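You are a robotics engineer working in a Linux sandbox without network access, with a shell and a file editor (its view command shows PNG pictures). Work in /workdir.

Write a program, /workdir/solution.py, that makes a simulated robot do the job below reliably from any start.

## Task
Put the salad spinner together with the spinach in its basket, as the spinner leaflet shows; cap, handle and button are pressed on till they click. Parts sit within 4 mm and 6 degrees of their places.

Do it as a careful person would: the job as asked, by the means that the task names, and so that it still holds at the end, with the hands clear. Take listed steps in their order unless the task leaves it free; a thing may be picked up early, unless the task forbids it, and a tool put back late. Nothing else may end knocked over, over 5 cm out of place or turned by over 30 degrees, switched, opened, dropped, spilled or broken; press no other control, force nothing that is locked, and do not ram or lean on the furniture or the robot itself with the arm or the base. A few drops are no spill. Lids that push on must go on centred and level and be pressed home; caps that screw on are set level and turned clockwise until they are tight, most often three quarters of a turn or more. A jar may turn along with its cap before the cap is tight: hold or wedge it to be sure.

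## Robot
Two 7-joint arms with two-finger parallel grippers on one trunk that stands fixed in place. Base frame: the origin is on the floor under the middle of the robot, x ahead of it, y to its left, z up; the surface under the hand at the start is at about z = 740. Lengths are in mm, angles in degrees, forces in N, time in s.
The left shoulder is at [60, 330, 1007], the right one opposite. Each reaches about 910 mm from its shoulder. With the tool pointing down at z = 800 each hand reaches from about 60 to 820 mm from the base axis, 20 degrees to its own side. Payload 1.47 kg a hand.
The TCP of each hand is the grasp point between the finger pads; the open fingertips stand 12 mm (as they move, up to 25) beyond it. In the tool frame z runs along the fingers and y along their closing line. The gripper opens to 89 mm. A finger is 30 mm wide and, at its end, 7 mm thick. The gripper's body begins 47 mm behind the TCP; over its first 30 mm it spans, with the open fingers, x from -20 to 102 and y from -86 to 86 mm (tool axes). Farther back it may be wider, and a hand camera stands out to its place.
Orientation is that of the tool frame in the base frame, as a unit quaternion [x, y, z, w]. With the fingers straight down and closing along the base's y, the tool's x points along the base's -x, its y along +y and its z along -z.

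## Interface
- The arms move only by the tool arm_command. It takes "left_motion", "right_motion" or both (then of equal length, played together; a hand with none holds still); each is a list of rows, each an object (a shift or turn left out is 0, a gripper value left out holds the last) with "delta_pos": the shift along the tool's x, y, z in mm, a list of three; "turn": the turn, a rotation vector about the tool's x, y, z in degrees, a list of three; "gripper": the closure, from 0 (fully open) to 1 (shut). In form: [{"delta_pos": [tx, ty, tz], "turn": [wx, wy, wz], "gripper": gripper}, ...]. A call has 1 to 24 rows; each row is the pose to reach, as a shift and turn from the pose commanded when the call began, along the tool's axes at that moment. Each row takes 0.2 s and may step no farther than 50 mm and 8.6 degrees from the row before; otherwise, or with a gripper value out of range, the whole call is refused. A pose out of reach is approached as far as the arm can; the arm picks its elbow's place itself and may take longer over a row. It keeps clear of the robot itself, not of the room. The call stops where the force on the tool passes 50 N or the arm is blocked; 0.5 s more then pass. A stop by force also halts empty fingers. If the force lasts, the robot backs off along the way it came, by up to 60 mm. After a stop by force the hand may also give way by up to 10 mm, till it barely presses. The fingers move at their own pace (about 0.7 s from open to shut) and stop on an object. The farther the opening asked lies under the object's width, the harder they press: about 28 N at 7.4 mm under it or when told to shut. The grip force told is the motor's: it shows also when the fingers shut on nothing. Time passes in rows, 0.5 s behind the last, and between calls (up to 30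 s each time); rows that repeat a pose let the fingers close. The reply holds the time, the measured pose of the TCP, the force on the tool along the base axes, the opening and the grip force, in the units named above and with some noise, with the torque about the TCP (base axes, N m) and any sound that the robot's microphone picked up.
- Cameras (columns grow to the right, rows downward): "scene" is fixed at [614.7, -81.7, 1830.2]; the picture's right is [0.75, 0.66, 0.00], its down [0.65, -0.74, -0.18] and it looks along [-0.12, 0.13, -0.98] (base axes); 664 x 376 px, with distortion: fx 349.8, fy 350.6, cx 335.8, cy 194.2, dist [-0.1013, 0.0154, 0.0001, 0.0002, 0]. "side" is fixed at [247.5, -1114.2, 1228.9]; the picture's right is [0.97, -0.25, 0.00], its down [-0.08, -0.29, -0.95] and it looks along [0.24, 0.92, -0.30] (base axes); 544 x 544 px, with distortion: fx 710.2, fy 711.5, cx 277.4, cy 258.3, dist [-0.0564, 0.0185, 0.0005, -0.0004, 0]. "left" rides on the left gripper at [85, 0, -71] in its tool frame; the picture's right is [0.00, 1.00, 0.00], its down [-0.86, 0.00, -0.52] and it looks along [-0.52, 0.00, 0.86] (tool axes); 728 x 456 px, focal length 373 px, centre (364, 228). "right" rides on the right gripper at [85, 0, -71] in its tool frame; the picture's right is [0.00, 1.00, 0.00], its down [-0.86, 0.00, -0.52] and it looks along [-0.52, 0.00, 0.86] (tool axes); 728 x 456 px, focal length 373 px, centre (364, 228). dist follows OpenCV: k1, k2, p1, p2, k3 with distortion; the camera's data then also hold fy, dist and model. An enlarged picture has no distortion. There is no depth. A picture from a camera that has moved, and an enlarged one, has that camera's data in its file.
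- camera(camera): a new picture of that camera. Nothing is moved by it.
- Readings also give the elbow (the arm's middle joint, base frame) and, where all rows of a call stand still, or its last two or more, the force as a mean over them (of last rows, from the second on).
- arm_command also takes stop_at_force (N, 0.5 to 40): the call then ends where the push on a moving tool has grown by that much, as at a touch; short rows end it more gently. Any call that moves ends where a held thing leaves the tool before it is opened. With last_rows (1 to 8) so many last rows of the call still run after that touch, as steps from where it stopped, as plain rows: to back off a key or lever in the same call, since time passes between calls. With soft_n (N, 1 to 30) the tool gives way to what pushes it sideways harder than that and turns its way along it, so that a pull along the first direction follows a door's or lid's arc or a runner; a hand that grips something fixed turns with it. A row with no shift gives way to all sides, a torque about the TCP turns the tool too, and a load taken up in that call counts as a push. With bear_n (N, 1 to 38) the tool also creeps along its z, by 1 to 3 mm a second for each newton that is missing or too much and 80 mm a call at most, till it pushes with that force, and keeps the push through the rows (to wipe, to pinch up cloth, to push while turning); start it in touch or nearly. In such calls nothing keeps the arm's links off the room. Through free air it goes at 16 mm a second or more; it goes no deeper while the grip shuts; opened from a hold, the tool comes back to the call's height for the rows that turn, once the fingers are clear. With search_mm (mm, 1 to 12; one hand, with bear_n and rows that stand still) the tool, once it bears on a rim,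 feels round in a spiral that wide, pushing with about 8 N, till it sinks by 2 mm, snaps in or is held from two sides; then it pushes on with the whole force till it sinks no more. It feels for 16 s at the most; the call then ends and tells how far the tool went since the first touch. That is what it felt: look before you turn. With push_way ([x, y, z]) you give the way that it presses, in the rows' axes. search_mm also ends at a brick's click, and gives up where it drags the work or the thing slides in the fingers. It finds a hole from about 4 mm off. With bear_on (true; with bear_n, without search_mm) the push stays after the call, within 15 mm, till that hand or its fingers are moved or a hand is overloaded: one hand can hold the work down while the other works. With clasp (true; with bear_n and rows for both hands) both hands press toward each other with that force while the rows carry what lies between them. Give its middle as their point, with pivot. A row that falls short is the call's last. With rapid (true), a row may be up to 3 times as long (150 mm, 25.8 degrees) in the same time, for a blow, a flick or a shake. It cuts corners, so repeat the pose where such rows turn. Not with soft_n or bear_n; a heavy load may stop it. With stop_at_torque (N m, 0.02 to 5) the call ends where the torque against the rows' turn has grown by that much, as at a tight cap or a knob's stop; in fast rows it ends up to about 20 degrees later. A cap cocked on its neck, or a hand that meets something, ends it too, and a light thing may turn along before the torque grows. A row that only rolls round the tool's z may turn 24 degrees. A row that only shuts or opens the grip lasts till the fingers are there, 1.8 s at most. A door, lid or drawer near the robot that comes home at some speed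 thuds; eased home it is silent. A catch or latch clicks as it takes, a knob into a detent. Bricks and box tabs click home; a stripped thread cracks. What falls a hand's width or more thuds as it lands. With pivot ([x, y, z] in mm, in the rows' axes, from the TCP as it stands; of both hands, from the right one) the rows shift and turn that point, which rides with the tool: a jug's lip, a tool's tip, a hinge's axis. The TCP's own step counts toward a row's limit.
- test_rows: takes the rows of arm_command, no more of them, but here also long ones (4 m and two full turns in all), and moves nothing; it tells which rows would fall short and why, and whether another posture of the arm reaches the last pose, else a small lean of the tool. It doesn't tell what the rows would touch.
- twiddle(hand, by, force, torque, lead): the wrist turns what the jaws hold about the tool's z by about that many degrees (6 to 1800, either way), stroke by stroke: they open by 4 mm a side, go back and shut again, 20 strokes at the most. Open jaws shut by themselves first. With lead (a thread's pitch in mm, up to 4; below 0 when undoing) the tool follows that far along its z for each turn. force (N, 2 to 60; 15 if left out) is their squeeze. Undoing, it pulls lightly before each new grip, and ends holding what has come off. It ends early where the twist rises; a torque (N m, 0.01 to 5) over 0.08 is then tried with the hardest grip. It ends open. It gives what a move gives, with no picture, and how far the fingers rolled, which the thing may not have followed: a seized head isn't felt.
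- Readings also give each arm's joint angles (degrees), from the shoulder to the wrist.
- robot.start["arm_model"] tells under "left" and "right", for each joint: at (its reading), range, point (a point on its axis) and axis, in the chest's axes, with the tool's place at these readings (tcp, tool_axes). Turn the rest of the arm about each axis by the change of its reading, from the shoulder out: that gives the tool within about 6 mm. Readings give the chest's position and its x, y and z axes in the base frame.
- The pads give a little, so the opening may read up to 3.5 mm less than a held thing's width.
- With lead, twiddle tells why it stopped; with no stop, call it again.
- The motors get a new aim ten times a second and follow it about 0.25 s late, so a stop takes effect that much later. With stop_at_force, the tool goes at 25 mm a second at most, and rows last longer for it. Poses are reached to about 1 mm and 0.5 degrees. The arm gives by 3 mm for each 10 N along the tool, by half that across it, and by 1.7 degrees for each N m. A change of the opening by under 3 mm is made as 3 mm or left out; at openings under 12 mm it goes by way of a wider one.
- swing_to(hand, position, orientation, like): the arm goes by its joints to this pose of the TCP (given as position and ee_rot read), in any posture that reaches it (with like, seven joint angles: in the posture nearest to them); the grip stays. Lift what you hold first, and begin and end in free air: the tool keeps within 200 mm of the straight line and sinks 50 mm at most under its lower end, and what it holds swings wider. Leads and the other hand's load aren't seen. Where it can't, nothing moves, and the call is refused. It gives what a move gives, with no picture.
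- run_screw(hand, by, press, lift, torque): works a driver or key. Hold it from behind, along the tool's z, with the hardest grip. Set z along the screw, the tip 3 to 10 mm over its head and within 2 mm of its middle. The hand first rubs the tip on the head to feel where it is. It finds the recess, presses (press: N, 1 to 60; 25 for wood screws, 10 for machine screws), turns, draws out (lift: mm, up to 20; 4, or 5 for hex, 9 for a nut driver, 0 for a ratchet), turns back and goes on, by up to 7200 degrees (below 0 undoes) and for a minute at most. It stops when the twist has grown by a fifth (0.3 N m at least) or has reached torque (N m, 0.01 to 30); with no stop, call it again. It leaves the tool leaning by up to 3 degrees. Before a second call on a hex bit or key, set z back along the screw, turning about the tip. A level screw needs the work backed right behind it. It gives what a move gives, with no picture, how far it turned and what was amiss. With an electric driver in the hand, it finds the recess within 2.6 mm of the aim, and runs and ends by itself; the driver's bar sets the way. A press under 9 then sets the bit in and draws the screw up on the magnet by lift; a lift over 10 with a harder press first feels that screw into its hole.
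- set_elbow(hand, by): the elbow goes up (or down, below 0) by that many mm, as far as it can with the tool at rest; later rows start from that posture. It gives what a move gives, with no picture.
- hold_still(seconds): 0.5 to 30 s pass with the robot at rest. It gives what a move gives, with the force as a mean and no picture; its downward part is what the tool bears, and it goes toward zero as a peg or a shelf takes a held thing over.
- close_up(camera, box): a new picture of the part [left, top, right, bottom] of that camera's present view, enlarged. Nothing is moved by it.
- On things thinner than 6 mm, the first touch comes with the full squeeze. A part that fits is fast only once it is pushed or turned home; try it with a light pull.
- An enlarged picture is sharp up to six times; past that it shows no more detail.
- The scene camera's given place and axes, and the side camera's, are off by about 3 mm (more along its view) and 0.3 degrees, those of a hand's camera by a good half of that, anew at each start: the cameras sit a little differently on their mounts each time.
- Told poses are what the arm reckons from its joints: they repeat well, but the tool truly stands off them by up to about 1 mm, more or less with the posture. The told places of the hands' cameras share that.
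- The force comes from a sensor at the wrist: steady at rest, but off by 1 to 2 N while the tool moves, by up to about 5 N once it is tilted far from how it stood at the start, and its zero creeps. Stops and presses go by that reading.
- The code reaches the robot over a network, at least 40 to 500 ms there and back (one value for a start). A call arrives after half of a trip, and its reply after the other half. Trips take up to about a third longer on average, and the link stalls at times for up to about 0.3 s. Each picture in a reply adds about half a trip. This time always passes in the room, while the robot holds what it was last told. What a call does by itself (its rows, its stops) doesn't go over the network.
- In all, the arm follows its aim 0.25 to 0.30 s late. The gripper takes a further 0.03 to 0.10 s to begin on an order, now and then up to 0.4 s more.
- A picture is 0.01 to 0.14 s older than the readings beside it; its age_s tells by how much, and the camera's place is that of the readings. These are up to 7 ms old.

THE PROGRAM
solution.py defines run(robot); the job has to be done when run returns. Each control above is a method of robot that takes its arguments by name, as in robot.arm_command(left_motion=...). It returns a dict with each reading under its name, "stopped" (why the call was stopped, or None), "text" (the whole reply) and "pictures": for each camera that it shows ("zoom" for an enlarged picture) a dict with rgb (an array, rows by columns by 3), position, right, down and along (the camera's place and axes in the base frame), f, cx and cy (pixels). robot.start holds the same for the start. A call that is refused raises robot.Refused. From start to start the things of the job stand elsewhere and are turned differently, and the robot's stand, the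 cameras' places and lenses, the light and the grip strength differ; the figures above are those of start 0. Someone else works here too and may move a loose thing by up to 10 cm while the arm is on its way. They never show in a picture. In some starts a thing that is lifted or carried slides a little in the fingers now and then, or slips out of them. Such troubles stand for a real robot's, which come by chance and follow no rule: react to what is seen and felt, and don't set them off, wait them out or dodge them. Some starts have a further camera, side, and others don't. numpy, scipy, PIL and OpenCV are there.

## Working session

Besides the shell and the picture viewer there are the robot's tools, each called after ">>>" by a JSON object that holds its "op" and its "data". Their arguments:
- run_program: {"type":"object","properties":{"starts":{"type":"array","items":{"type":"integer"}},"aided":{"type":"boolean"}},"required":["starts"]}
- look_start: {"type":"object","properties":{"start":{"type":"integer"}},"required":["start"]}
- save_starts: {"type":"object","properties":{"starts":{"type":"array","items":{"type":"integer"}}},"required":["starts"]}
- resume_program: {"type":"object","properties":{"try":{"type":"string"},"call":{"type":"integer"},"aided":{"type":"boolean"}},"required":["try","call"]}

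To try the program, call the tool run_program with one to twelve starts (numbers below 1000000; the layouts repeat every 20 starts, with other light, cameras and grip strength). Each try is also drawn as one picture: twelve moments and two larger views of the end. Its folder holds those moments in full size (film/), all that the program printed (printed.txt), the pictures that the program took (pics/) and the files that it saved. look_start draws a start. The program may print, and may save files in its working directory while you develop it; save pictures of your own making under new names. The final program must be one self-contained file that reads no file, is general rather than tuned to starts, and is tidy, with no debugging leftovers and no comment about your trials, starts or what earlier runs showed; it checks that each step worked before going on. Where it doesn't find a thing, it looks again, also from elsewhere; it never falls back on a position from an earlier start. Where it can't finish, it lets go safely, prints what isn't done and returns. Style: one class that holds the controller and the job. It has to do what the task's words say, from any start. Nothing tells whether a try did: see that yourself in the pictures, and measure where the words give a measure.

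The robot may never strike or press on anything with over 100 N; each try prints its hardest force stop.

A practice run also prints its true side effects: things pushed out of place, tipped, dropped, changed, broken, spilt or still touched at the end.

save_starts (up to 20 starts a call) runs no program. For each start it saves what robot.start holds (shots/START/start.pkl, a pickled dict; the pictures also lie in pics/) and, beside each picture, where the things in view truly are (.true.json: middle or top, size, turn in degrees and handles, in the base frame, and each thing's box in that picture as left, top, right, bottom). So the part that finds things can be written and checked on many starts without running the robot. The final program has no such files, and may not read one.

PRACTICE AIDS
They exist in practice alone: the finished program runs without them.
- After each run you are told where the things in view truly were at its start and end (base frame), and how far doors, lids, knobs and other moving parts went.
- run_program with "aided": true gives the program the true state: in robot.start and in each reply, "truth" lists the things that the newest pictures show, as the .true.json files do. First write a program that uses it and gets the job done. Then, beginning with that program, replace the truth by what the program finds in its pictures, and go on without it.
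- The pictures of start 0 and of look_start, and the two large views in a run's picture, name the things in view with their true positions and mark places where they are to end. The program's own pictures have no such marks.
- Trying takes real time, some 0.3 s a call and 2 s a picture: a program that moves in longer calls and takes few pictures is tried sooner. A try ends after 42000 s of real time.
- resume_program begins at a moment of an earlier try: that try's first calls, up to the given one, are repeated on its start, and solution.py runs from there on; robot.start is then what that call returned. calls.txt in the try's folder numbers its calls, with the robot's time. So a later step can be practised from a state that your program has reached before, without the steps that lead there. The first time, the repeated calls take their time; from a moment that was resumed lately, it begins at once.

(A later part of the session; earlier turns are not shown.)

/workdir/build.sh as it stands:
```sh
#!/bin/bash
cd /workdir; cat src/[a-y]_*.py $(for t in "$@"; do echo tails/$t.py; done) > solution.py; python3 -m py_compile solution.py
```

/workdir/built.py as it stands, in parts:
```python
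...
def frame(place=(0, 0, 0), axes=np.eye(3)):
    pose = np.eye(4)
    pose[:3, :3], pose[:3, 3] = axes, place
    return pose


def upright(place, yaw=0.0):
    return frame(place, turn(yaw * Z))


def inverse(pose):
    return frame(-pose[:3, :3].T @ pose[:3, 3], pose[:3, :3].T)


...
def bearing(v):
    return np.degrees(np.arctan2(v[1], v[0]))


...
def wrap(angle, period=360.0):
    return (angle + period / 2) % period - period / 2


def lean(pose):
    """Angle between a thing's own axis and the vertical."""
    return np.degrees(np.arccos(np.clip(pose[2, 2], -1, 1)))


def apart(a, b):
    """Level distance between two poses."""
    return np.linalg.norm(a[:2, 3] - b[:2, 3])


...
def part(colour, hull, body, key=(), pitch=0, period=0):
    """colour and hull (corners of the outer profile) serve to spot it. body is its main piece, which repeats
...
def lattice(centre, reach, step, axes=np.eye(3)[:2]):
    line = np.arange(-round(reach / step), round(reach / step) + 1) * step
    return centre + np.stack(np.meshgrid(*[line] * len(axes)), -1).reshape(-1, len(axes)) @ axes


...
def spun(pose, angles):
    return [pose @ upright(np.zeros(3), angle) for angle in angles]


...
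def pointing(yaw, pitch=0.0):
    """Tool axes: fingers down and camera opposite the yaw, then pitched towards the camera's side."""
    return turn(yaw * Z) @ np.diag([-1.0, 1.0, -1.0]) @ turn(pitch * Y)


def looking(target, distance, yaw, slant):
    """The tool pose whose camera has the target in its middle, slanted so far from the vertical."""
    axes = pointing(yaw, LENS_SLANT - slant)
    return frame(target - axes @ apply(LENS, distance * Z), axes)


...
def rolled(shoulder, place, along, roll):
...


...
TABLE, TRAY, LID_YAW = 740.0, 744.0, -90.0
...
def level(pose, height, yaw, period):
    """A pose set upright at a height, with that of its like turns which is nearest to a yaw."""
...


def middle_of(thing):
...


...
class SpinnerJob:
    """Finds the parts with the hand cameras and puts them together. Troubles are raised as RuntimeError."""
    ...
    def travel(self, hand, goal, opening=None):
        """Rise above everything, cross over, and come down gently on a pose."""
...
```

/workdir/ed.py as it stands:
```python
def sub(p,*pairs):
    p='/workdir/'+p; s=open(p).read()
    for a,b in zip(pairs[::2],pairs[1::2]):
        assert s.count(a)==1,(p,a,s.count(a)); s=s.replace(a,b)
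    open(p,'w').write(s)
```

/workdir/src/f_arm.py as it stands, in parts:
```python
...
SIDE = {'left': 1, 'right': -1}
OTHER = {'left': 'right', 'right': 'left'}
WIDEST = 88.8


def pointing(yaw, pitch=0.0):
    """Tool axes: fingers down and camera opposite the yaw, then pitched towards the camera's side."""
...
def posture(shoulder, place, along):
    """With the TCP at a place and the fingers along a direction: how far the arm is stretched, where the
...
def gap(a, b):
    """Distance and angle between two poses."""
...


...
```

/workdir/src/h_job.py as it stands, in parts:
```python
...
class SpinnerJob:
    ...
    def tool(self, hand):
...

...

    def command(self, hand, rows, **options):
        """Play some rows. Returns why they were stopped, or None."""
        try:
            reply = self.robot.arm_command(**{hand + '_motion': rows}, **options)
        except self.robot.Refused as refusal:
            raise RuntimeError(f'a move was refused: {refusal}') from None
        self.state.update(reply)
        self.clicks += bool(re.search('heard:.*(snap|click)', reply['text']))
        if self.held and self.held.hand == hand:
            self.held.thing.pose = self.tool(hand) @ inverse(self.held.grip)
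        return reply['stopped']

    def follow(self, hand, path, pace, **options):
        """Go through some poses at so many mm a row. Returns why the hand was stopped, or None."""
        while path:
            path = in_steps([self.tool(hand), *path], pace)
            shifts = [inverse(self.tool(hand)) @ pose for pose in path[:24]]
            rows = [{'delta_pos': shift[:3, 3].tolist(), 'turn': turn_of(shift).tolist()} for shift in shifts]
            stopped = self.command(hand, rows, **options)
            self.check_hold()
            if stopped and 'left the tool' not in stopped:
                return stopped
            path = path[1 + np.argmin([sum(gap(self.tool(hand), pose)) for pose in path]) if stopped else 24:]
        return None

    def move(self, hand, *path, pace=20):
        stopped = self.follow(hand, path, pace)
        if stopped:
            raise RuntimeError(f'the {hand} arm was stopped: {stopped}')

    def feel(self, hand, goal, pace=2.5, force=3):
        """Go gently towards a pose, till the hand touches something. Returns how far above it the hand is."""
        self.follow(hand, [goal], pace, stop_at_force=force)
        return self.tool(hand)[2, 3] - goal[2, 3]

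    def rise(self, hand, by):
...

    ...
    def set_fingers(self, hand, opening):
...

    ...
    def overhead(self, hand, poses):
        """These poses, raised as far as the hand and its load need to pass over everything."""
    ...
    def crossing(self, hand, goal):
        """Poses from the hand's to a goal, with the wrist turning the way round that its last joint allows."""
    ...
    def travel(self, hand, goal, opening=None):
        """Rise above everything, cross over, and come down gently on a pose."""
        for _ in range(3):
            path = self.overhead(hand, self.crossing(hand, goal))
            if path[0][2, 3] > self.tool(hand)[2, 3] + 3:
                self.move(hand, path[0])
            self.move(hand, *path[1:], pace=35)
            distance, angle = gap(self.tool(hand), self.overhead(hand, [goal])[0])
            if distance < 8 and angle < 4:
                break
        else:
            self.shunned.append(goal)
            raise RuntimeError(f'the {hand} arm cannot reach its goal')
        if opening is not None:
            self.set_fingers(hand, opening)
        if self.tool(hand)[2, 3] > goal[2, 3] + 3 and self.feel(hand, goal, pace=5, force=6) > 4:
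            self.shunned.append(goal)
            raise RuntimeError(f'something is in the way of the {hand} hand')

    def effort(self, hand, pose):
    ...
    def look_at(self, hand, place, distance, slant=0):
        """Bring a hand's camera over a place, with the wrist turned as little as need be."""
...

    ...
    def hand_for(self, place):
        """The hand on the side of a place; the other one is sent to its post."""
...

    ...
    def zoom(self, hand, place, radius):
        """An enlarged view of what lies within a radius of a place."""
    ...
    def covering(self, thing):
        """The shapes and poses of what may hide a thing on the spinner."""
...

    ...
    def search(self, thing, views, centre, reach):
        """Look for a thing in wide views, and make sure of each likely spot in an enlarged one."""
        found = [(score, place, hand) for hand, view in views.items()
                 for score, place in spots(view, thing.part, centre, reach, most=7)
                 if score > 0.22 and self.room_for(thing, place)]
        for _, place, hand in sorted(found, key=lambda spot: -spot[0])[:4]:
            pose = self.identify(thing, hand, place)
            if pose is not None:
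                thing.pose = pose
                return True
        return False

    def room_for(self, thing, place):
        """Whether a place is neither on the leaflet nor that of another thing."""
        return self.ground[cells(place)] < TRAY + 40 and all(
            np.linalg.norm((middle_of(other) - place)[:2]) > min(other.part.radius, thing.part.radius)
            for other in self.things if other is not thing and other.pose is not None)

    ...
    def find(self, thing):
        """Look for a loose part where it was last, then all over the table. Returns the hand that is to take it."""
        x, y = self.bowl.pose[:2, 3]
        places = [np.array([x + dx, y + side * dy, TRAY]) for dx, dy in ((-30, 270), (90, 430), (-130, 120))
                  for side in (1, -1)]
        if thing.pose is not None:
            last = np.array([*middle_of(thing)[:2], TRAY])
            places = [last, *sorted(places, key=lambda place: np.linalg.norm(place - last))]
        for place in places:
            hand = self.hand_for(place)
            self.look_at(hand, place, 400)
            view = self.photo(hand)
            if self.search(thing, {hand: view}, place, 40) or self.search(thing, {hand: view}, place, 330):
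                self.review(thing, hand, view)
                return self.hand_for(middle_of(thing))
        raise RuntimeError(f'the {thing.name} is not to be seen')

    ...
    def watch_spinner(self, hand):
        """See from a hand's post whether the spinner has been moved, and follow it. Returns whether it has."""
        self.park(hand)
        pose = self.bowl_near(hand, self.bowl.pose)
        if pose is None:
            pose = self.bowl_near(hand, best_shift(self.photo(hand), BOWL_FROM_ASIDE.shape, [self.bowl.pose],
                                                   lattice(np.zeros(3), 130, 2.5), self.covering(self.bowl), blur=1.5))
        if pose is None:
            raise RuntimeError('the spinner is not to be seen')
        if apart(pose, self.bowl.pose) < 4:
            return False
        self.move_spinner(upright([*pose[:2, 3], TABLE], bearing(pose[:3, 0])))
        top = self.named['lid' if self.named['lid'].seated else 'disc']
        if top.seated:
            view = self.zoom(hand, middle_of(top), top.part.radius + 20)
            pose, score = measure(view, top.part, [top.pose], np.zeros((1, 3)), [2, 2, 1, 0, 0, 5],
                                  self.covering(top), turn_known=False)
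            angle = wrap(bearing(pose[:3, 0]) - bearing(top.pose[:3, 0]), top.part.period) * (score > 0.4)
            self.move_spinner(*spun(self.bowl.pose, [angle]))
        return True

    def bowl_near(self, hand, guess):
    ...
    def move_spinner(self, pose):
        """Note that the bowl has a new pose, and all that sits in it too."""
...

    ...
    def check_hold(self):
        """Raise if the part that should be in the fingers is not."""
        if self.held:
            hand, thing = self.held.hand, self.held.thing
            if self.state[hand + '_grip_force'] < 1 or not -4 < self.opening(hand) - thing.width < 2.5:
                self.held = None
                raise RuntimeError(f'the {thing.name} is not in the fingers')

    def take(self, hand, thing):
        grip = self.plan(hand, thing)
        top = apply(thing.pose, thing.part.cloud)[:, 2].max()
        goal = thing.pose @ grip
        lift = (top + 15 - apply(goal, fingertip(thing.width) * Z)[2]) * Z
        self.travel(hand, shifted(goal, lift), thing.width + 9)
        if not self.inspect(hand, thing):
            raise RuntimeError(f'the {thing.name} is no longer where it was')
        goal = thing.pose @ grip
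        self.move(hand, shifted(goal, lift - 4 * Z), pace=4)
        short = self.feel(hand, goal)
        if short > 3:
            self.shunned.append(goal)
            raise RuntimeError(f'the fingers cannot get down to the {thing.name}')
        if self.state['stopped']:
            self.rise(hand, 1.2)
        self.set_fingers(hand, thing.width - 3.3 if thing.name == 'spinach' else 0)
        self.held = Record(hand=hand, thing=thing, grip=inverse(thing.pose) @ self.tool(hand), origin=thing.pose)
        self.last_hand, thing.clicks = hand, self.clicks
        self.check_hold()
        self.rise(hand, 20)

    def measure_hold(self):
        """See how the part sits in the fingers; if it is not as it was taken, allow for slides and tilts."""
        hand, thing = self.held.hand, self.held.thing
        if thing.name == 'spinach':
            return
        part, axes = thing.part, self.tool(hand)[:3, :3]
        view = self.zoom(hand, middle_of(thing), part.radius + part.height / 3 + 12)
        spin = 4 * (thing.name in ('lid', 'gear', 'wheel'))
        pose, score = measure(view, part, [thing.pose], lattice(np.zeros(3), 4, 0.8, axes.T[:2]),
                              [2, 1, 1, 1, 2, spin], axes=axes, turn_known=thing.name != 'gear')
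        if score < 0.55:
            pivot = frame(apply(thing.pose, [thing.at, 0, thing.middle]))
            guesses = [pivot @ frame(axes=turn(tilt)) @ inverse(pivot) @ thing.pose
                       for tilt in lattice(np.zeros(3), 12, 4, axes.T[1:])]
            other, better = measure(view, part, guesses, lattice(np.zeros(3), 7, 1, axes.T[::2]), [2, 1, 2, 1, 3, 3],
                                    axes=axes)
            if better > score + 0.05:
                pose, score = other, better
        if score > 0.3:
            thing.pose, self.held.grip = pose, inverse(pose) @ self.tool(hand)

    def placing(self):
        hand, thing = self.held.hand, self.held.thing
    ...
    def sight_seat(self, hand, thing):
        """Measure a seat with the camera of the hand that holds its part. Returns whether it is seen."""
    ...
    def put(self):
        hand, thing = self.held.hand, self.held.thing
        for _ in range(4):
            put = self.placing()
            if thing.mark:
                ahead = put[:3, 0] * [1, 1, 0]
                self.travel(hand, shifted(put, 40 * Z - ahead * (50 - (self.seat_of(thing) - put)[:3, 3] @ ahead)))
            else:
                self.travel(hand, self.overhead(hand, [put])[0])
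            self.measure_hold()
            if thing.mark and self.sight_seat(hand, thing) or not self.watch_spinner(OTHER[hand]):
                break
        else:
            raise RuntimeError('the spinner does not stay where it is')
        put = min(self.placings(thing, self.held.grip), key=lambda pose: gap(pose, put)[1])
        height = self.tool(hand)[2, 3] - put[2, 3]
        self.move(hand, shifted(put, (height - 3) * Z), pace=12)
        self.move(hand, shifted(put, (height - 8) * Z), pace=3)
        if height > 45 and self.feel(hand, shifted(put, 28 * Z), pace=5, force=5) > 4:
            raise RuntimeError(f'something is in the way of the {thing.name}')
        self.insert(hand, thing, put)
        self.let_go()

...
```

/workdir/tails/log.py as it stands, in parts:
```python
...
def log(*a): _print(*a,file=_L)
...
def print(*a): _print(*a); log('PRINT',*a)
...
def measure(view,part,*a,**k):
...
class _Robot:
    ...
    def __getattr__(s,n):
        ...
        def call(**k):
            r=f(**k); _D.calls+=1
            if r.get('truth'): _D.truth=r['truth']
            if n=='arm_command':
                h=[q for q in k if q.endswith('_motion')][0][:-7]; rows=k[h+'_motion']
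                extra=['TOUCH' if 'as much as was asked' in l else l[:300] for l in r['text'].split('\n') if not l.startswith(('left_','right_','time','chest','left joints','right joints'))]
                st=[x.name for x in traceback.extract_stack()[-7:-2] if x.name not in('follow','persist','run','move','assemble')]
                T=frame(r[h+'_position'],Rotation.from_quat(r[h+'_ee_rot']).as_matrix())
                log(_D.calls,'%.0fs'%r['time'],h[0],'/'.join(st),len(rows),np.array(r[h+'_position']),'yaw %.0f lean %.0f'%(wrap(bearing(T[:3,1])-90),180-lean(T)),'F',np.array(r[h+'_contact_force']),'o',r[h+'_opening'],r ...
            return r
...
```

>>> {"op": "run_program", "data": {"starts": [0], "aided": true}}

```text
start 0: the program ran to its end; ended at 60 s after 19 calls; force stops 0; side effects: none; picture: runs/021_start0/film.png
truly, at the start (base frame, mm): spinner bowl middle [584.0, 96.0, 788.0], turned -92.0 degrees; spinner basket middle [614.0, 298.0, 780.0], turned -90.0 degrees; bunch of fresh spinach middle [659.0, 424.0, 764.0], turned 21.0 degrees; bunch of fresh spinach middle [588.0, 425.0, 764.0], turned -30.0 degrees; bunch of fresh spinach middle [449.0, 229.0, 764.0], turned -46.0 degrees; drive disc middle [480.0, 402.0, 765.0], turned -90.0 degrees; spinner lid middle [601.0, -148.0, 760.0], turned -90.0 degrees; small gear middle [545.0, -300.0, 752.0], turned 61.0 degrees; crank wheel middle [459.0, -154.0, 757.0], turned -159.0 degrees; axle cap middle [655.0, -282.0, 751.0], turned 177.0 degrees; crank handle middle [411.0, -278.0, 755.0], turned -115.0 degrees; brake button middle [459.0, -322.0, 759.0], turned 1.0 degrees; grey tray middle [548.0, -190.0, 745.0], turned -90.0 degrees; grey tray middle [548.0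, 350.0, 745.0], turned -90.0 degrees
truly, at the end (base frame, mm): spinner bowl middle [584.0, 96.0, 788.0], turned -92.0 degrees; spinner basket middle [614.0, 298.0, 780.0], turned -90.0 degrees; bunch of fresh spinach middle [659.0, 424.0, 764.0], turned 21.0 degrees; bunch of fresh spinach middle [588.0, 425.0, 764.0], turned -30.0 degrees; bunch of fresh spinach middle [449.0, 229.0, 764.0], turned -46.0 degrees; drive disc middle [480.0, 402.0, 765.0], turned -90.0 degrees; spinner lid middle [601.0, -148.0, 760.0], turned -90.0 degrees; small gear middle [545.0, -300.0, 752.0], turned 61.0 degrees; crank wheel middle [459.0, -154.0, 757.0], turned -159.0 degrees; axle cap middle [655.0, -282.0, 751.0], turned 177.0 degrees; crank handle middle [411.0, -278.0, 755.0], turned -115.0 degrees; brake button middle [459.0, -322.0, 759.0], turned 1.0 degrees; grey tray middle [548.0, 350.0, 745.0], turned -90.0 degrees; grey tray middle [548.0, -190.0, 745.0], turned -90.0 degrees
look [21, -59, -6, 160, -18, 50, 24] [-148.0, -417.0, 1201.0] [373.0, -279.0, 1038.0] 13
pick [46, -21, -34, 142, -14, 56, -43] [38.0, -396.0, 1296.0] [417.0, -265.0, 920.0] 16
level [28, 47, -27, 87, 96, 104, -131] [287.0, -235.0, 1175.0] [590.0, 6.0, 946.0] 19
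press [68, 46, -55, 70, 37, 81, -74] [188.0, -131.0, 1188.0] [584.0, 31.0, 950.0] 23
rest [137, 38, -138, 128, 25, 82, -79] [-23.0, -203.0, 1263.0] [400.0, -251.0, 1040.0] 26
['right hand out of reach, approached as far as the arm can: row 1']
up [164, 28, -156, 129, 11, 78, -66] [-24.0, -284.0, 1289.0] [401.0, -250.0, 1041.0] 27
socket [70, 52, -51, 64, 43, 68, -23] [186.0, -108.0, 1160.0] [587.0, 146.0, 930.0] 31
look [151, 71, -149, 158, 40, 60, -22] [-155.0, -178.0, 1147.0] [372.0, -278.0, 1037.0] 35
['right hand out of reach, approached as far as the arm can: row 1']
up [169, 63, -160, 160, 20, 51, -6] [-170.0, -267.0, 1186.0] [372.0, -279.0, 1037.0] 36
pick [146, 23, -138, 142, 18, 57, -70] [13.0, -257.0, 1292.0] [417.0, -264.0, 920.0] 39
level [154, -57, -127, 90, 47, 66, -121] [314.0, -410.0, 1140.0] [591.0, 5.0, 944.0] 42
press [175, -61, -99, 68, -60, 93, -29] [324.0, -301.0, 1141.0] [585.0, 30.0, 951.0] 46
rest [100, -62, -52, 124, -45, 100, -10] [142.0, -562.0, 1174.0] [400.0, -250.0, 1041.0] 50
['right hand out of reach, approached as far as the arm can: row 1']
up [40, -27, -22, 129, -10, 77, -45] [3.0, -404.0, 1290.0] [400.0, -249.0, 1041.0] 52
socket [48, 42, -10, 67, 9, 60, -8] [223.0, -160.0, 1190.0] [584.0, 146.0, 929.0] 56
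look [33, -61, -15, 159, -30, 55, 35] [-128.0, -468.0, 1192.0] [372.0, -278.0, 1037.0] 59
```

```bash
cd /workdir && cat > tails/elbow.py <<'E'

def run(robot):
    _D.job=j=SpinnerJob(_Robot(robot))
    j.bowl.pose=upright([584,96,740],-90)
    def st(t): print(t, np.round(j.state['right_joint angles']).astype(int).tolist(), np.round(j.state['right_position']).tolist(), round(j.state['time']))
    sh=j.shoulder['right']; rest=rolled(sh,np.array([400,-260,1060.]),-Z,0)
    def up():
        try:
            r=robot.swing_to(hand='right',position=rest[:3,3].tolist(),orientation=Rotation.from_matrix(rest[:3,:3]).as_quat().tolist(),like=[20,-25,0,130,0,70,0]); j.state.update(r); print([l[:200] for l in r['text'].split('\n') if not l.startswith(('left','right_','time','chest','right joints'))]); st('up')
        except robot.Refused as e: print('refused',e)
    def elb():
        j.state.update(robot.set_elbow(hand='right',by=400))
    j.travel('left',looking(np.array([520,300,TRAY]),430,180,0)); 
    j.travel('right',frame([373,-278,1038],pointing(180,31))); st('look')
    for k in range(4):
        j.travel('right',frame([417,-265,920],pointing(-115))); st('pick')
        j.travel('right',frame([591,6,945],pointing(-74,84))); st('level')
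        j.travel('right',frame([585,30,950],pointing(-90))); st('press')
        j.travel('right',rest); st('rest')
        if k==0:
            elb(); j.travel('right',frame([585,146,930],pointing(-134,12)))
        else: up()
        if k==2: j.travel('right',frame([585,146,930],pointing(-134,12))); st('socket')
        j.travel('right',frame([373,-278,1038],pointing(180,31))); st('look')
E
./build.sh log elbow
```

```text
(no output)
```

>>> {"op": "run_program", "data": {"starts": [0]}}

```text
start 0: the program ran to its end; ended at 94 s after 30 calls; force stops 0; side effects: none; picture: runs/022_start0/film.png
truly, at the start (base frame, mm): spinner bowl middle [584.0, 96.0, 788.0], turned -92.0 degrees; spinner basket middle [614.0, 298.0, 780.0], turned -90.0 degrees; bunch of fresh spinach middle [659.0, 424.0, 764.0], turned 21.0 degrees; bunch of fresh spinach middle [588.0, 425.0, 764.0], turned -30.0 degrees; bunch of fresh spinach middle [449.0, 229.0, 764.0], turned -46.0 degrees; drive disc middle [480.0, 402.0, 765.0], turned -90.0 degrees; spinner lid middle [601.0, -148.0, 760.0], turned -90.0 degrees; small gear middle [545.0, -300.0, 752.0], turned 61.0 degrees; crank wheel middle [459.0, -154.0, 757.0], turned -159.0 degrees; axle cap middle [655.0, -282.0, 751.0], turned 177.0 degrees; crank handle middle [411.0, -278.0, 755.0], turned -115.0 degrees; brake button middle [459.0, -322.0, 759.0], turned 1.0 degrees; grey tray middle [548.0, -190.0, 745.0], turned -90.0 degrees; grey tray middle [548.0, 350.0, 745.0], turned -90.0 degrees
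truly, at the end (base frame, mm): spinner bowl middle [584.0, 96.0, 788.0], turned -92.0 degrees; spinner basket middle [614.0, 298.0, 780.0], turned -90.0 degrees; bunch of fresh spinach middle [659.0, 424.0, 764.0], turned 21.0 degrees; bunch of fresh spinach middle [588.0, 425.0, 764.0], turned -30.0 degrees; bunch of fresh spinach middle [449.0, 229.0, 764.0], turned -46.0 degrees; drive disc middle [480.0, 402.0, 765.0], turned -90.0 degrees; spinner lid middle [601.0, -148.0, 760.0], turned -90.0 degrees; small gear middle [545.0, -300.0, 752.0], turned 61.0 degrees; crank wheel middle [459.0, -154.0, 757.0], turned -159.0 degrees; axle cap middle [655.0, -282.0, 751.0], turned 177.0 degrees; crank handle middle [411.0, -278.0, 755.0], turned -115.0 degrees; brake button middle [459.0, -322.0, 759.0], turned 1.0 degrees; grey tray middle [548.0, 350.0, 745.0], turned -90.0 degrees; grey tray middle [548.0, -190.0, 745.0], turned -90.0 degrees
look [21, -59, -7, 160, -18, 50, 24] [374.0, -278.0, 1038.0] 13
pick [46, -21, -34, 142, -14, 56, -43] [417.0, -265.0, 920.0] 16
level [28, 46, -27, 88, 95, 104, -132] [590.0, 5.0, 946.0] 19
press [67, 46, -55, 70, 36, 81, -73] [586.0, 31.0, 950.0] 23
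rest [124, 44, -133, 124, 30, 90, -31] [401.0, -262.0, 1060.0] 26
look [151, 71, -149, 159, 40, 60, -21] [372.0, -279.0, 1036.0] 36
pick [148, 23, -140, 142, 18, 57, -69] [418.0, -265.0, 920.0] 38
level [154, -56, -128, 90, 48, 66, -121] [592.0, 5.0, 944.0] 42
press [175, -59, -102, 68, -57, 91, -30] [586.0, 28.0, 951.0] 45
rest [88, -51, -49, 123, -36, 95, 37] [399.0, -258.0, 1061.0] 48
[]
up [13, -26, -1, 126, 0, 79, 0] [400.0, -260.0, 1059.0] 51
look [9, -59, 4, 160, -3, 48, 13] [374.0, -278.0, 1038.0] 52
pick [26, -18, -15, 143, -6, 55, -50] [416.0, -265.0, 921.0] 55
level [16, 44, -9, 87, 86, 95, -131] [592.0, 6.0, 945.0] 59
press [55, 38, -32, 71, 20, 76, -66] [585.0, 30.0, 950.0] 62
rest [57, -33, -34, 125, -18, 83, 18] [400.0, -260.0, 1060.0] 66
[]
up [13, -26, -1, 126, 0, 79, 0] [400.0, -259.0, 1060.0] 67
socket [34, 42, 12, 67, -9, 60, 0] [586.0, 144.0, 932.0] 72
look [13, -59, 0, 160, -9, 48, 17] [375.0, -279.0, 1036.0] 76
pick [33, -18, -22, 142, -8, 55, -48] [417.0, -264.0, 919.0] 79
level [20, 44, -15, 87, 88, 98, -132] [591.0, 6.0, 946.0] 83
press [60, 41, -41, 71, 26, 77, -69] [584.0, 29.0, 949.0] 86
rest [65, -36, -40, 125, -22, 85, 22] [401.0, -259.0, 1061.0] 90
[]
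up [11, -26, 0, 126, 0, 79, 0] [400.0, -260.0, 1060.0] 92
look [8, -59, 4, 160, -2, 48, 12] [373.0, -278.0, 1038.0] 94
```

```bash
cd /workdir
python3 - <<'E'
from ed import sub
sub('src/h_job.py',
'''        """Go through some poses at so many mm a row. Returns why the hand was stopped, or None."""
''','''        """Go through some poses at so many mm a row. Returns why the hand did not get to the last, or None."""
''',
'''            if stopped and 'left the tool' not in stopped:
                return stopped
''','''            if stopped and 'left the tool' not in stopped:
                return stopped
            if OUT_OF_REACH in self.state['text'] and max(gap(self.tool(hand), path[:24][-1])) > 2:
                return OUT_OF_REACH
''',
'''        stopped = self.follow(hand, path, pace)
        if stopped:
            raise RuntimeError(f'the {hand} arm was stopped: {stopped}')
''','''        stopped = self.follow(hand, path, pace)
        if stopped:
            self.give_up(path[-1], f'the {hand} arm was stopped: {stopped}')
''',
'''        self.follow(hand, [goal], pace, stop_at_force=force)
        return self.tool(hand)[2, 3] - goal[2, 3]
''','''        if self.follow(hand, [goal], pace, stop_at_force=force) == OUT_OF_REACH:
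            self.give_up(goal, f'the {hand} arm cannot reach its goal')
        return self.tool(hand)[2, 3] - goal[2, 3]

    def give_up(self, goal, trouble):
        """Raise a trouble, and keep away from the pose at which it came."""
        self.shunned.append(goal)
        raise RuntimeError(trouble)
''',
'''        for _ in range(3):
            path = self.overhead(hand, self.crossing(hand, goal))
            if path[0][2, 3] > self.tool(hand)[2, 3] + 3:
                self.move(hand, path[0])
            self.move(hand, *path[1:], pace=35)
            distance, angle = gap(self.tool(hand), self.overhead(hand, [goal])[0])
            if distance < 8 and angle < 4:
                break
        else:
            self.shunned.append(goal)
            raise RuntimeError(f'the {hand} arm cannot reach its goal')
        if opening is not None:
            self.set_fingers(hand, opening)
        if self.tool(hand)[2, 3] > goal[2, 3] + 3 and self.feel(hand, goal, pace=5, force=6) > 4:
            self.shunned.append(goal)
            raise RuntimeError(f'something is in the way of the {hand} hand')
''','''        self.unwind(hand, 95)
        if not (self.cross(hand, goal) or self.cross(hand, goal)):
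            self.unwind(hand, 0)
            if not self.cross(hand, goal):
                self.give_up(goal, f'the {hand} arm cannot reach its goal')
        if opening is not None:
            self.set_fingers(hand, opening)
        if self.tool(hand)[2, 3] > goal[2, 3] + 3 and self.feel(hand, goal, pace=5, force=6) > 4:
            self.give_up(goal, f'something is in the way of the {hand} hand')

    def cross(self, hand, goal):
        """Rise above everything and cross over to a pose. Returns whether the hand is then above it."""
        path = self.overhead(hand, self.crossing(hand, goal))
        if path[0][2, 3] > self.tool(hand)[2, 3] + 3:
            self.follow(hand, path[:1], 20)
        if self.tool(hand)[2, 3] > path[0][2, 3] - 12 and self.follow(hand, path[1:], 35) not in (None, OUT_OF_REACH):
            raise RuntimeError(f'the {hand} arm has met something')
        distance, angle = gap(self.tool(hand), self.overhead(hand, [goal])[0])
        return distance < 8 and angle < 4

    def unwind(self, hand, limit):
        """Swing an arm back to its plain posture if its upper arm is twisted by more than a limit."""
        rest = rolled(self.shoulder[hand], np.array([400, 260 * SIDE[hand], TABLE + 320]), -Z, 0)
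        if abs(self.state[hand + '_joint angles'][2]) >= limit and (self.cross(hand, rest) or self.cross(hand, rest)):
            try:
                self.state.update(self.robot.swing_to(hand=hand, position=rest[:3, 3].tolist(), like=PLAIN_POSTURE,
                                                      orientation=Rotation.from_matrix(rest[:3, :3]).as_quat().tolist()))
            except self.robot.Refused:
                print(f'The {hand} arm keeps its posture.')
''',
'''            hand = self.hand_for(place)
            self.look_at(hand, place, 400)
''','''            hand = self.hand_for(place)
            self.unwind(hand, 35)
            self.look_at(hand, place, 400)
''',
'''                 if score > 0.22 and self.room_for(thing, place)]''',
'''                 if score > 0.22 and self.room_for(thing, place, view.origin)]''',
'''    def room_for(self, thing, place):
        """Whether a place is neither on the leaflet nor that of another thing."""
        return''','''    def room_for(self, thing, place, eye):
        """Whether a place is not on the leaflet, nor seen through the spinner, nor that of another thing."""
        sight = place + (eye - place) * np.arange(0, 100, 20)[:, None] / (eye - place)[2]
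        if self.bowl.pose is not None and np.hypot(*(sight - self.bowl.pose[:3, 3]).T[:2]).min() < 84:
            return False
        return''',
'''        self.move_spinner(upright([*pose[:2, 3], TABLE], bearing(pose[:3, 0])))
        top = self.named['lid' if self.named['lid'].seated else 'disc']
        if top.seated:
            view = self.zoom(hand, middle_of(top), top.part.radius + 20)
            pose, score = measure(view, top.part, [top.pose], np.zeros((1, 3)), [2, 2, 1, 0, 0, 5],
                                  self.covering(top), turn_known=False)
            angle = wrap(bearing(pose[:3, 0]) - bearing(top.pose[:3, 0]), top.part.period) * (score > 0.4)
            self.move_spinner(*spun(self.bowl.pose, [angle]))
        return True
''','''        before, top = self.bowl.pose, self.named['lid' if self.named['lid'].seated else 'disc']
        self.move_spinner(upright([*pose[:2, 3], TABLE], bearing(pose[:3, 0])))
        if top.seated:
            view = self.zoom(hand, middle_of(top), top.part.radius + 20)
            pose, score = measure(view, top.part, [top.pose], lattice(np.zeros(3), 8, 1), [2, 2, 1, 0, 0, 5],
                                  self.covering(top), turn_known=False)
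            if score > 0.4:
                pose = level(pose, top.pose[2, 3], bearing(top.pose[:3, 0]), top.part.period)
                self.move_spinner(pose @ inverse(top.pose) @ self.bowl.pose)
        return apart(before, self.bowl.pose) > 4
''',
'''        if self.held:
            hand, thing = self.held.hand, self.held.thing
            if self.state[hand + '_grip_force'] < 1 or not -4 < self.opening(hand) - thing.width < 2.5:
                self.held = None
                raise RuntimeError(f'the {thing.name} is not in the fingers')
''','''        if self.held and (self.squeeze(self.held.hand) < 0.6 or self.opening(self.held.hand) < 1.5):
            thing, self.held = self.held.thing, None
            raise RuntimeError(f'the {thing.name} has slipped out of the fingers')

    def grasp(self, hand, thing):
        """Close the fingers on a part, on spinach only till it is felt. Returns whether the hold is as it should be."""
        if thing.name != 'spinach':
            self.set_fingers(hand, 0)
            return -4 < self.opening(hand) - thing.width < 2.5
        for opening, enough in ((43.3, 2.5), (40, 2.5), (36.7, 1.2), (33.5, 1.2)):
            self.command(hand, [{'gripper': 1 - opening / WIDEST}] * 3)
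            if self.squeeze(hand) > enough:
                return True
        return False
''',
'''    def command(self, hand, rows''','''    def squeeze(self, hand):
        return self.state[hand + '_grip_force']

    def command(self, hand, rows''',
'''        short = self.feel(hand, goal)
        if short > 3:
            self.shunned.append(goal)
            raise RuntimeError(f'the fingers cannot get down to the {thing.name}')
        if self.state['stopped']:
            self.rise(hand, 1.2)
        self.set_fingers(hand, thing.width - 3.3 if thing.name == 'spinach' else 0)
''','''        if self.feel(hand, goal) > 3:
            self.give_up(goal, f'the fingers cannot get down to the {thing.name}')
        if self.state['stopped']:
            self.rise(hand, 1.2)
        if not self.grasp(hand, thing):
            self.set_fingers(hand, max(thing.width, self.opening(hand)) + 9)
            raise RuntimeError(f'the fingers do not close well on the {thing.name}')
''',
'''        self.check_hold()
        self.rise(hand, 20)
''','''        self.rise(hand, 20)
''',
'''            self.measure_hold()
            if thing.mark and self.sight_seat(hand, thing) or not self.watch_spinner(OTHER[hand]):
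                break
        else:
            raise RuntimeError('the spinner does not stay where it is')
''','''            if self.measure_hold() > 3:
                continue
            if thing.mark and self.sight_seat(hand, thing) or not self.watch_spinner(OTHER[hand]):
                break
        else:
            raise RuntimeError(f'the {thing.name} and its seat do not stay where they are')
''',
'''        """See how the part sits in the fingers; if it is not as it was taken, allow for slides and tilts."""
        hand, thing = self.held.hand, self.held.thing
        if thing.name == 'spinach':
            return
''','''        """See how the part sits in the fingers. Returns by how many mm or degrees it has slid or tilted."""
        hand, thing, before = self.held.hand, self.held.thing, self.held.thing.pose
        if thing.name == 'spinach':
            return 0
''',
'''            thing.pose, self.held.grip = pose, inverse(pose) @ self.tool(hand)
''','''            thing.pose, self.held.grip = pose, inverse(pose) @ self.tool(hand)
        return max(apart(before, thing.pose), lean(inverse(before) @ thing.pose))
''')
sub('src/f_arm.py','''WIDEST = 88.8
''','''WIDEST = 88.8
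PLAIN_POSTURE = [20, -25, 0, 130, 0, 70, 0]
OUT_OF_REACH = 'out of reach'
''')
sub('tails/log.py',"""            return r
        return call""","""            elif n=='swing_to': log(_D.calls,'SWING',k['hand'],r[k['hand']+'_joint angles'],r['stopped'])
            return r
        return call""",
"('follow','persist','run','move','assemble')","('follow','persist','run','move','assemble','cross')")
E
./build.sh log
```

```text
(no output)
```

>>> {"op": "run_program", "data": {"starts": [0,3,1,4], "aided": true}}

```text
start 0: the program ran to its end; ended at 765 s after 449 calls; force stops 0; side effects: none; picture: runs/023_start0/film.png
truly, at the start (base frame, mm): spinner bowl middle [584.0, 96.0, 788.0], turned -92.0 degrees; spinner basket middle [614.0, 298.0, 780.0], turned -90.0 degrees; bunch of fresh spinach middle [659.0, 424.0, 764.0], turned 21.0 degrees; bunch of fresh spinach middle [588.0, 425.0, 764.0], turned -30.0 degrees; bunch of fresh spinach middle [449.0, 229.0, 764.0], turned -46.0 degrees; drive disc middle [480.0, 402.0, 765.0], turned -90.0 degrees; spinner lid middle [601.0, -148.0, 760.0], turned -90.0 degrees; small gear middle [545.0, -300.0, 752.0], turned 61.0 degrees; crank wheel middle [459.0, -154.0, 757.0], turned -159.0 degrees; axle cap middle [655.0, -282.0, 751.0], turned 177.0 degrees; crank handle middle [411.0, -278.0, 755.0], turned -115.0 degrees; brake button middle [459.0, -322.0, 759.0], turned 1.0 degrees; grey tray middle [548.0, -190.0, 745.0], turned -90.0 degrees; grey tray middle [548.0, 350.0, 745.0], turned -90.0 degrees
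truly, at the end (base frame, mm): spinner bowl middle [585.0, 95.0, 788.0], turned -92.0 degrees; spinner basket middle [584.0, 95.0, 784.0], turned -90.0 degrees; bunch of fresh spinach middle [612.0, 105.0, 771.0], turned -8.0 degrees; bunch of fresh spinach middle [558.0, 110.0, 771.0], turned -60.0 degrees; bunch of fresh spinach middle [583.0, 65.0, 771.0], turned -61.0 degrees; drive disc middle [584.0, 95.0, 835.0], turned -90.0 degrees; spinner lid middle [584.0, 94.0, 846.0], turned -90.0 degrees; small gear middle [584.0, 95.0, 847.0], turned 90.0 degrees; crank wheel middle [584.0, 51.0, 853.0], turned -90.0 degrees; axle cap middle [584.0, 51.0, 861.0], turned -154.0 degrees; crank handle middle [584.0, 31.0, 871.0], turned -81.0 degrees; brake button middle [585.0, 144.0, 856.0], turned -15.0 degrees; spinner leaflet middle [843.0, 119.0, 873.0], turned -84.0 degrees; grey tray middle [548.0, 350.0, 745.0], turned -90.0 degrees; grey tray middle [549.0, -190.0, 745.0], turned -90.0 degrees
Trying again: the spinach is no longer where it was.
Trying again: the button is not felt where it was seen.
Trying again: the right arm cannot reach its goal.
Trying again: the button is not felt where it was seen.
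Trying again: the right arm cannot reach its goal.
Trying again: the button is not felt where it was seen.
Stopped because the button is not felt where it was seen. Not in place: 
Trying again: the right arm cannot reach its goal.
Trying again: the right arm cannot reach its goal.
Trying again: the right arm cannot reach its goal.
Trying again: the right arm cannot reach its goal.
Trying again: the right arm cannot reach its goal.
The hands may not be clear: the right arm cannot reach its goal.

start 3: the program ran to its end; ended at 362 s after 181 calls; force stops 0; side effects: none; picture: runs/023_start3/film.png
truly, at the start (base frame, mm): spinner bowl middle [620.0, 25.0, 788.0], turned -95.0 degrees; spinner basket middle [651.0, 256.0, 780.0], turned -85.0 degrees; bunch of fresh spinach middle [681.0, 406.0, 764.0], turned -85.0 degrees; bunch of fresh spinach middle [615.0, 381.0, 764.0], turned -25.0 degrees; bunch of fresh spinach middle [528.0, 210.0, 764.0], turned 118.0 degrees; drive disc middle [509.0, 349.0, 765.0], turned -85.0 degrees; spinner lid middle [651.0, -198.0, 760.0], turned -90.0 degrees; small gear middle [587.0, -338.0, 752.0], turned -128.0 degrees; crank wheel middle [491.0, -133.0, 757.0], turned -120.0 degrees; axle cap middle [633.0, -340.0, 751.0], turned -90.0 degrees; crank handle middle [532.0, -249.0, 755.0], turned -153.0 degrees; brake button middle [681.0, -348.0, 759.0], turned 99.0 degrees; grey tray middle [598.0, -240.0, 745.0], turned -90.0 degrees; grey tray middle [581.0, 303.0, 745.0], turned -85.0 degrees
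truly, at the end (base frame, mm): spinner bowl middle [621.0, 24.0, 788.0], turned -95.0 degrees; spinner basket middle [621.0, 24.0, 784.0], turned -86.0 degrees; bunch of fresh spinach middle [681.0, 406.0, 764.0], turned -85.0 degrees; bunch of fresh spinach middle [615.0, 381.0, 764.0], turned -25.0 degrees; bunch of fresh spinach middle [528.0, 210.0, 764.0], turned 118.0 degrees; drive disc middle [509.0, 349.0, 765.0], turned -85.0 degrees; spinner lid middle [651.0, -198.0, 760.0], turned -90.0 degrees; small gear middle [587.0, -338.0, 752.0], turned -128.0 degrees; crank wheel middle [491.0, -133.0, 757.0], turned -120.0 degrees; axle cap middle [633.0, -340.0, 751.0], turned -90.0 degrees; crank handle middle [532.0, -249.0, 755.0], turned -153.0 degrees; brake button middle [681.0, -348.0, 759.0], turned 99.0 degrees; grey tray middle [598.0, -240.0, 745.0], turned -90.0 degrees; grey tray middle [581.0, 302.0, 745.0], turned -85.0 degrees; spinner leaflet middle [878.0, 135.0, 873.0], turned -86.0 degrees
Trying again: the basket has slipped out of the fingers.
Trying again: the basket is not to be seen.
Trying again: the basket is not to be seen.
Trying again: the basket is not to be seen.
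Trying again: the basket is not to be seen.
Stopped because the basket is not to be seen. Not in place: basket, spinach, spinach, spinach, disc, lid, gear, wheel, cap, handle, button

start 1: the program ran to its end; ended at 613 s after 347 calls; force stops 0; side effects: sp pinion on the floor; picture: runs/023_start1/film.png
truly, at the start (base frame, mm): spinner bowl middle [579.0, 27.0, 788.0], turned -76.0 degrees; spinner basket middle [649.0, 251.0, 780.0], turned -89.0 degrees; bunch of fresh spinach middle [687.0, 399.0, 764.0], turned -89.0 degrees; bunch of fresh spinach middle [620.0, 378.0, 764.0], turned -29.0 degrees; bunch of fresh spinach middle [527.0, 207.0, 764.0], turned -111.0 degrees; drive disc middle [512.0, 352.0, 765.0], turned -89.0 degrees; spinner lid middle [651.0, -198.0, 760.0], turned -90.0 degrees; small gear middle [693.0, -368.0, 752.0], turned -113.0 degrees; crank wheel middle [498.0, -132.0, 757.0], turned -132.0 degrees; axle cap middle [523.0, -267.0, 751.0], turned 145.0 degrees; crank handle middle [463.0, -258.0, 755.0], turned -117.0 degrees; brake button middle [573.0, -340.0, 759.0], turned -94.0 degrees; grey tray middle [598.0, -240.0, 745.0], turned -90.0 degrees; grey tray middle [582.0, 302.0, 745.0], turned -89.0 degrees
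truly, at the end (base frame, mm): spinner bowl middle [579.0, 27.0, 788.0], turned -76.0 degrees; spinner basket middle [580.0, 27.0, 784.0], turned -89.0 degrees; bunch of fresh spinach middle [551.0, 40.0, 771.0], turned -104.0 degrees; bunch of fresh spinach middle [605.0, 47.0, 771.0], turned -60.0 degrees; bunch of fresh spinach middle [580.0, -4.0, 771.0], turned -127.0 degrees; drive disc middle [580.0, 28.0, 835.0], turned -78.0 degrees; spinner lid middle [580.0, 28.0, 846.0], turned -80.0 degrees; small gear middle [384.0, 254.0, 8.0], turned 110.0 degrees; crank wheel middle [498.0, -132.0, 757.0], turned -132.0 degrees; axle cap middle [523.0, -267.0, 751.0], turned 145.0 degrees; crank handle middle [462.0, -257.0, 755.0], turned -172.0 degrees; brake button middle [573.0, -340.0, 759.0], turned -94.0 degrees; grey tray middle [582.0, 302.0, 745.0], turned -89.0 degrees; grey tray middle [598.0, -240.0, 745.0], turned -90.0 degrees; spinner leaflet middle [902.0, -8.0, 873.0], turned -80.0 degrees
Trying again: the gear has slipped out of the fingers.
Trying again: the gear is not to be seen.
Trying again: the gear is not to be seen.
Trying again: the gear is not to be seen.
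Trying again: the gear is not to be seen.
Stopped because the gear is not to be seen. Not in place: gear, wheel, cap, handle, button

start 4: the program ran to its end; ended at 748 s after 400 calls; force stops 0; side effects: none; picture: runs/023_start4/film.png
truly, at the start (base frame, mm): spinner bowl middle [642.0, -23.0, 788.0], turned -89.0 degrees; spinner basket middle [695.0, 193.0, 780.0], turned -93.0 degrees; bunch of fresh spinach middle [745.0, 337.0, 764.0], turned -93.0 degrees; bunch of fresh spinach middle [676.0, 321.0, 764.0], turned -33.0 degrees; bunch of fresh spinach middle [579.0, 181.0, 764.0], turned 79.0 degrees; drive disc middle [567.0, 304.0, 765.0], turned -93.0 degrees; spinner lid middle [701.0, -248.0, 760.0], turned -90.0 degrees; small gear middle [654.0, -413.0, 752.0], turned 164.0 degrees; crank wheel middle [533.0, -196.0, 757.0], turned -132.0 degrees; axle cap middle [628.0, -367.0, 751.0], turned -75.0 degrees; crank handle middle [537.0, -271.0, 755.0], turned 84.0 degrees; brake button middle [578.0, -403.0, 759.0], turned 87.0 degrees; grey tray middle [648.0, -290.0, 745.0], turned -90.0 degrees; grey tray middle [632.0, 248.0, 745.0], turned -93.0 degrees
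truly, at the end (base frame, mm): spinner bowl middle [631.0, -25.0, 788.0], turned -101.0 degrees; spinner basket middle [631.0, -24.0, 784.0], turned -110.0 degrees; bunch of fresh spinach middle [620.0, -55.0, 771.0], turned -153.0 degrees; bunch of fresh spinach middle [661.0, -12.0, 771.0], turned -79.0 degrees; bunch of fresh spinach middle [608.0, 1.0, 771.0], turned 47.0 degrees; drive disc middle [632.0, -25.0, 835.0], turned -106.0 degrees; spinner lid middle [631.0, -24.0, 846.0], turned -99.0 degrees; small gear middle [631.0, -25.0, 847.0], turned 165.0 degrees; crank wheel middle [624.0, -66.0, 853.0], turned -101.0 degrees; axle cap middle [625.0, -66.0, 861.0], turned 167.0 degrees; crank handle middle [620.0, -86.0, 871.0], turned 131.0 degrees; brake button middle [639.0, 25.0, 855.0], turned 80.0 degrees; grey tray middle [650.0, -291.0, 745.0], turned -90.0 degrees; grey tray middle [632.0, 248.0, 745.0], turned -93.0 degrees; spinner leaflet middle [951.0, 52.0, 873.0], turned -86.0 degrees
Trying again: the basket has slipped out of the fingers.
Trying again: the cap has slipped out of the fingers.
The salad spinner is together.
```

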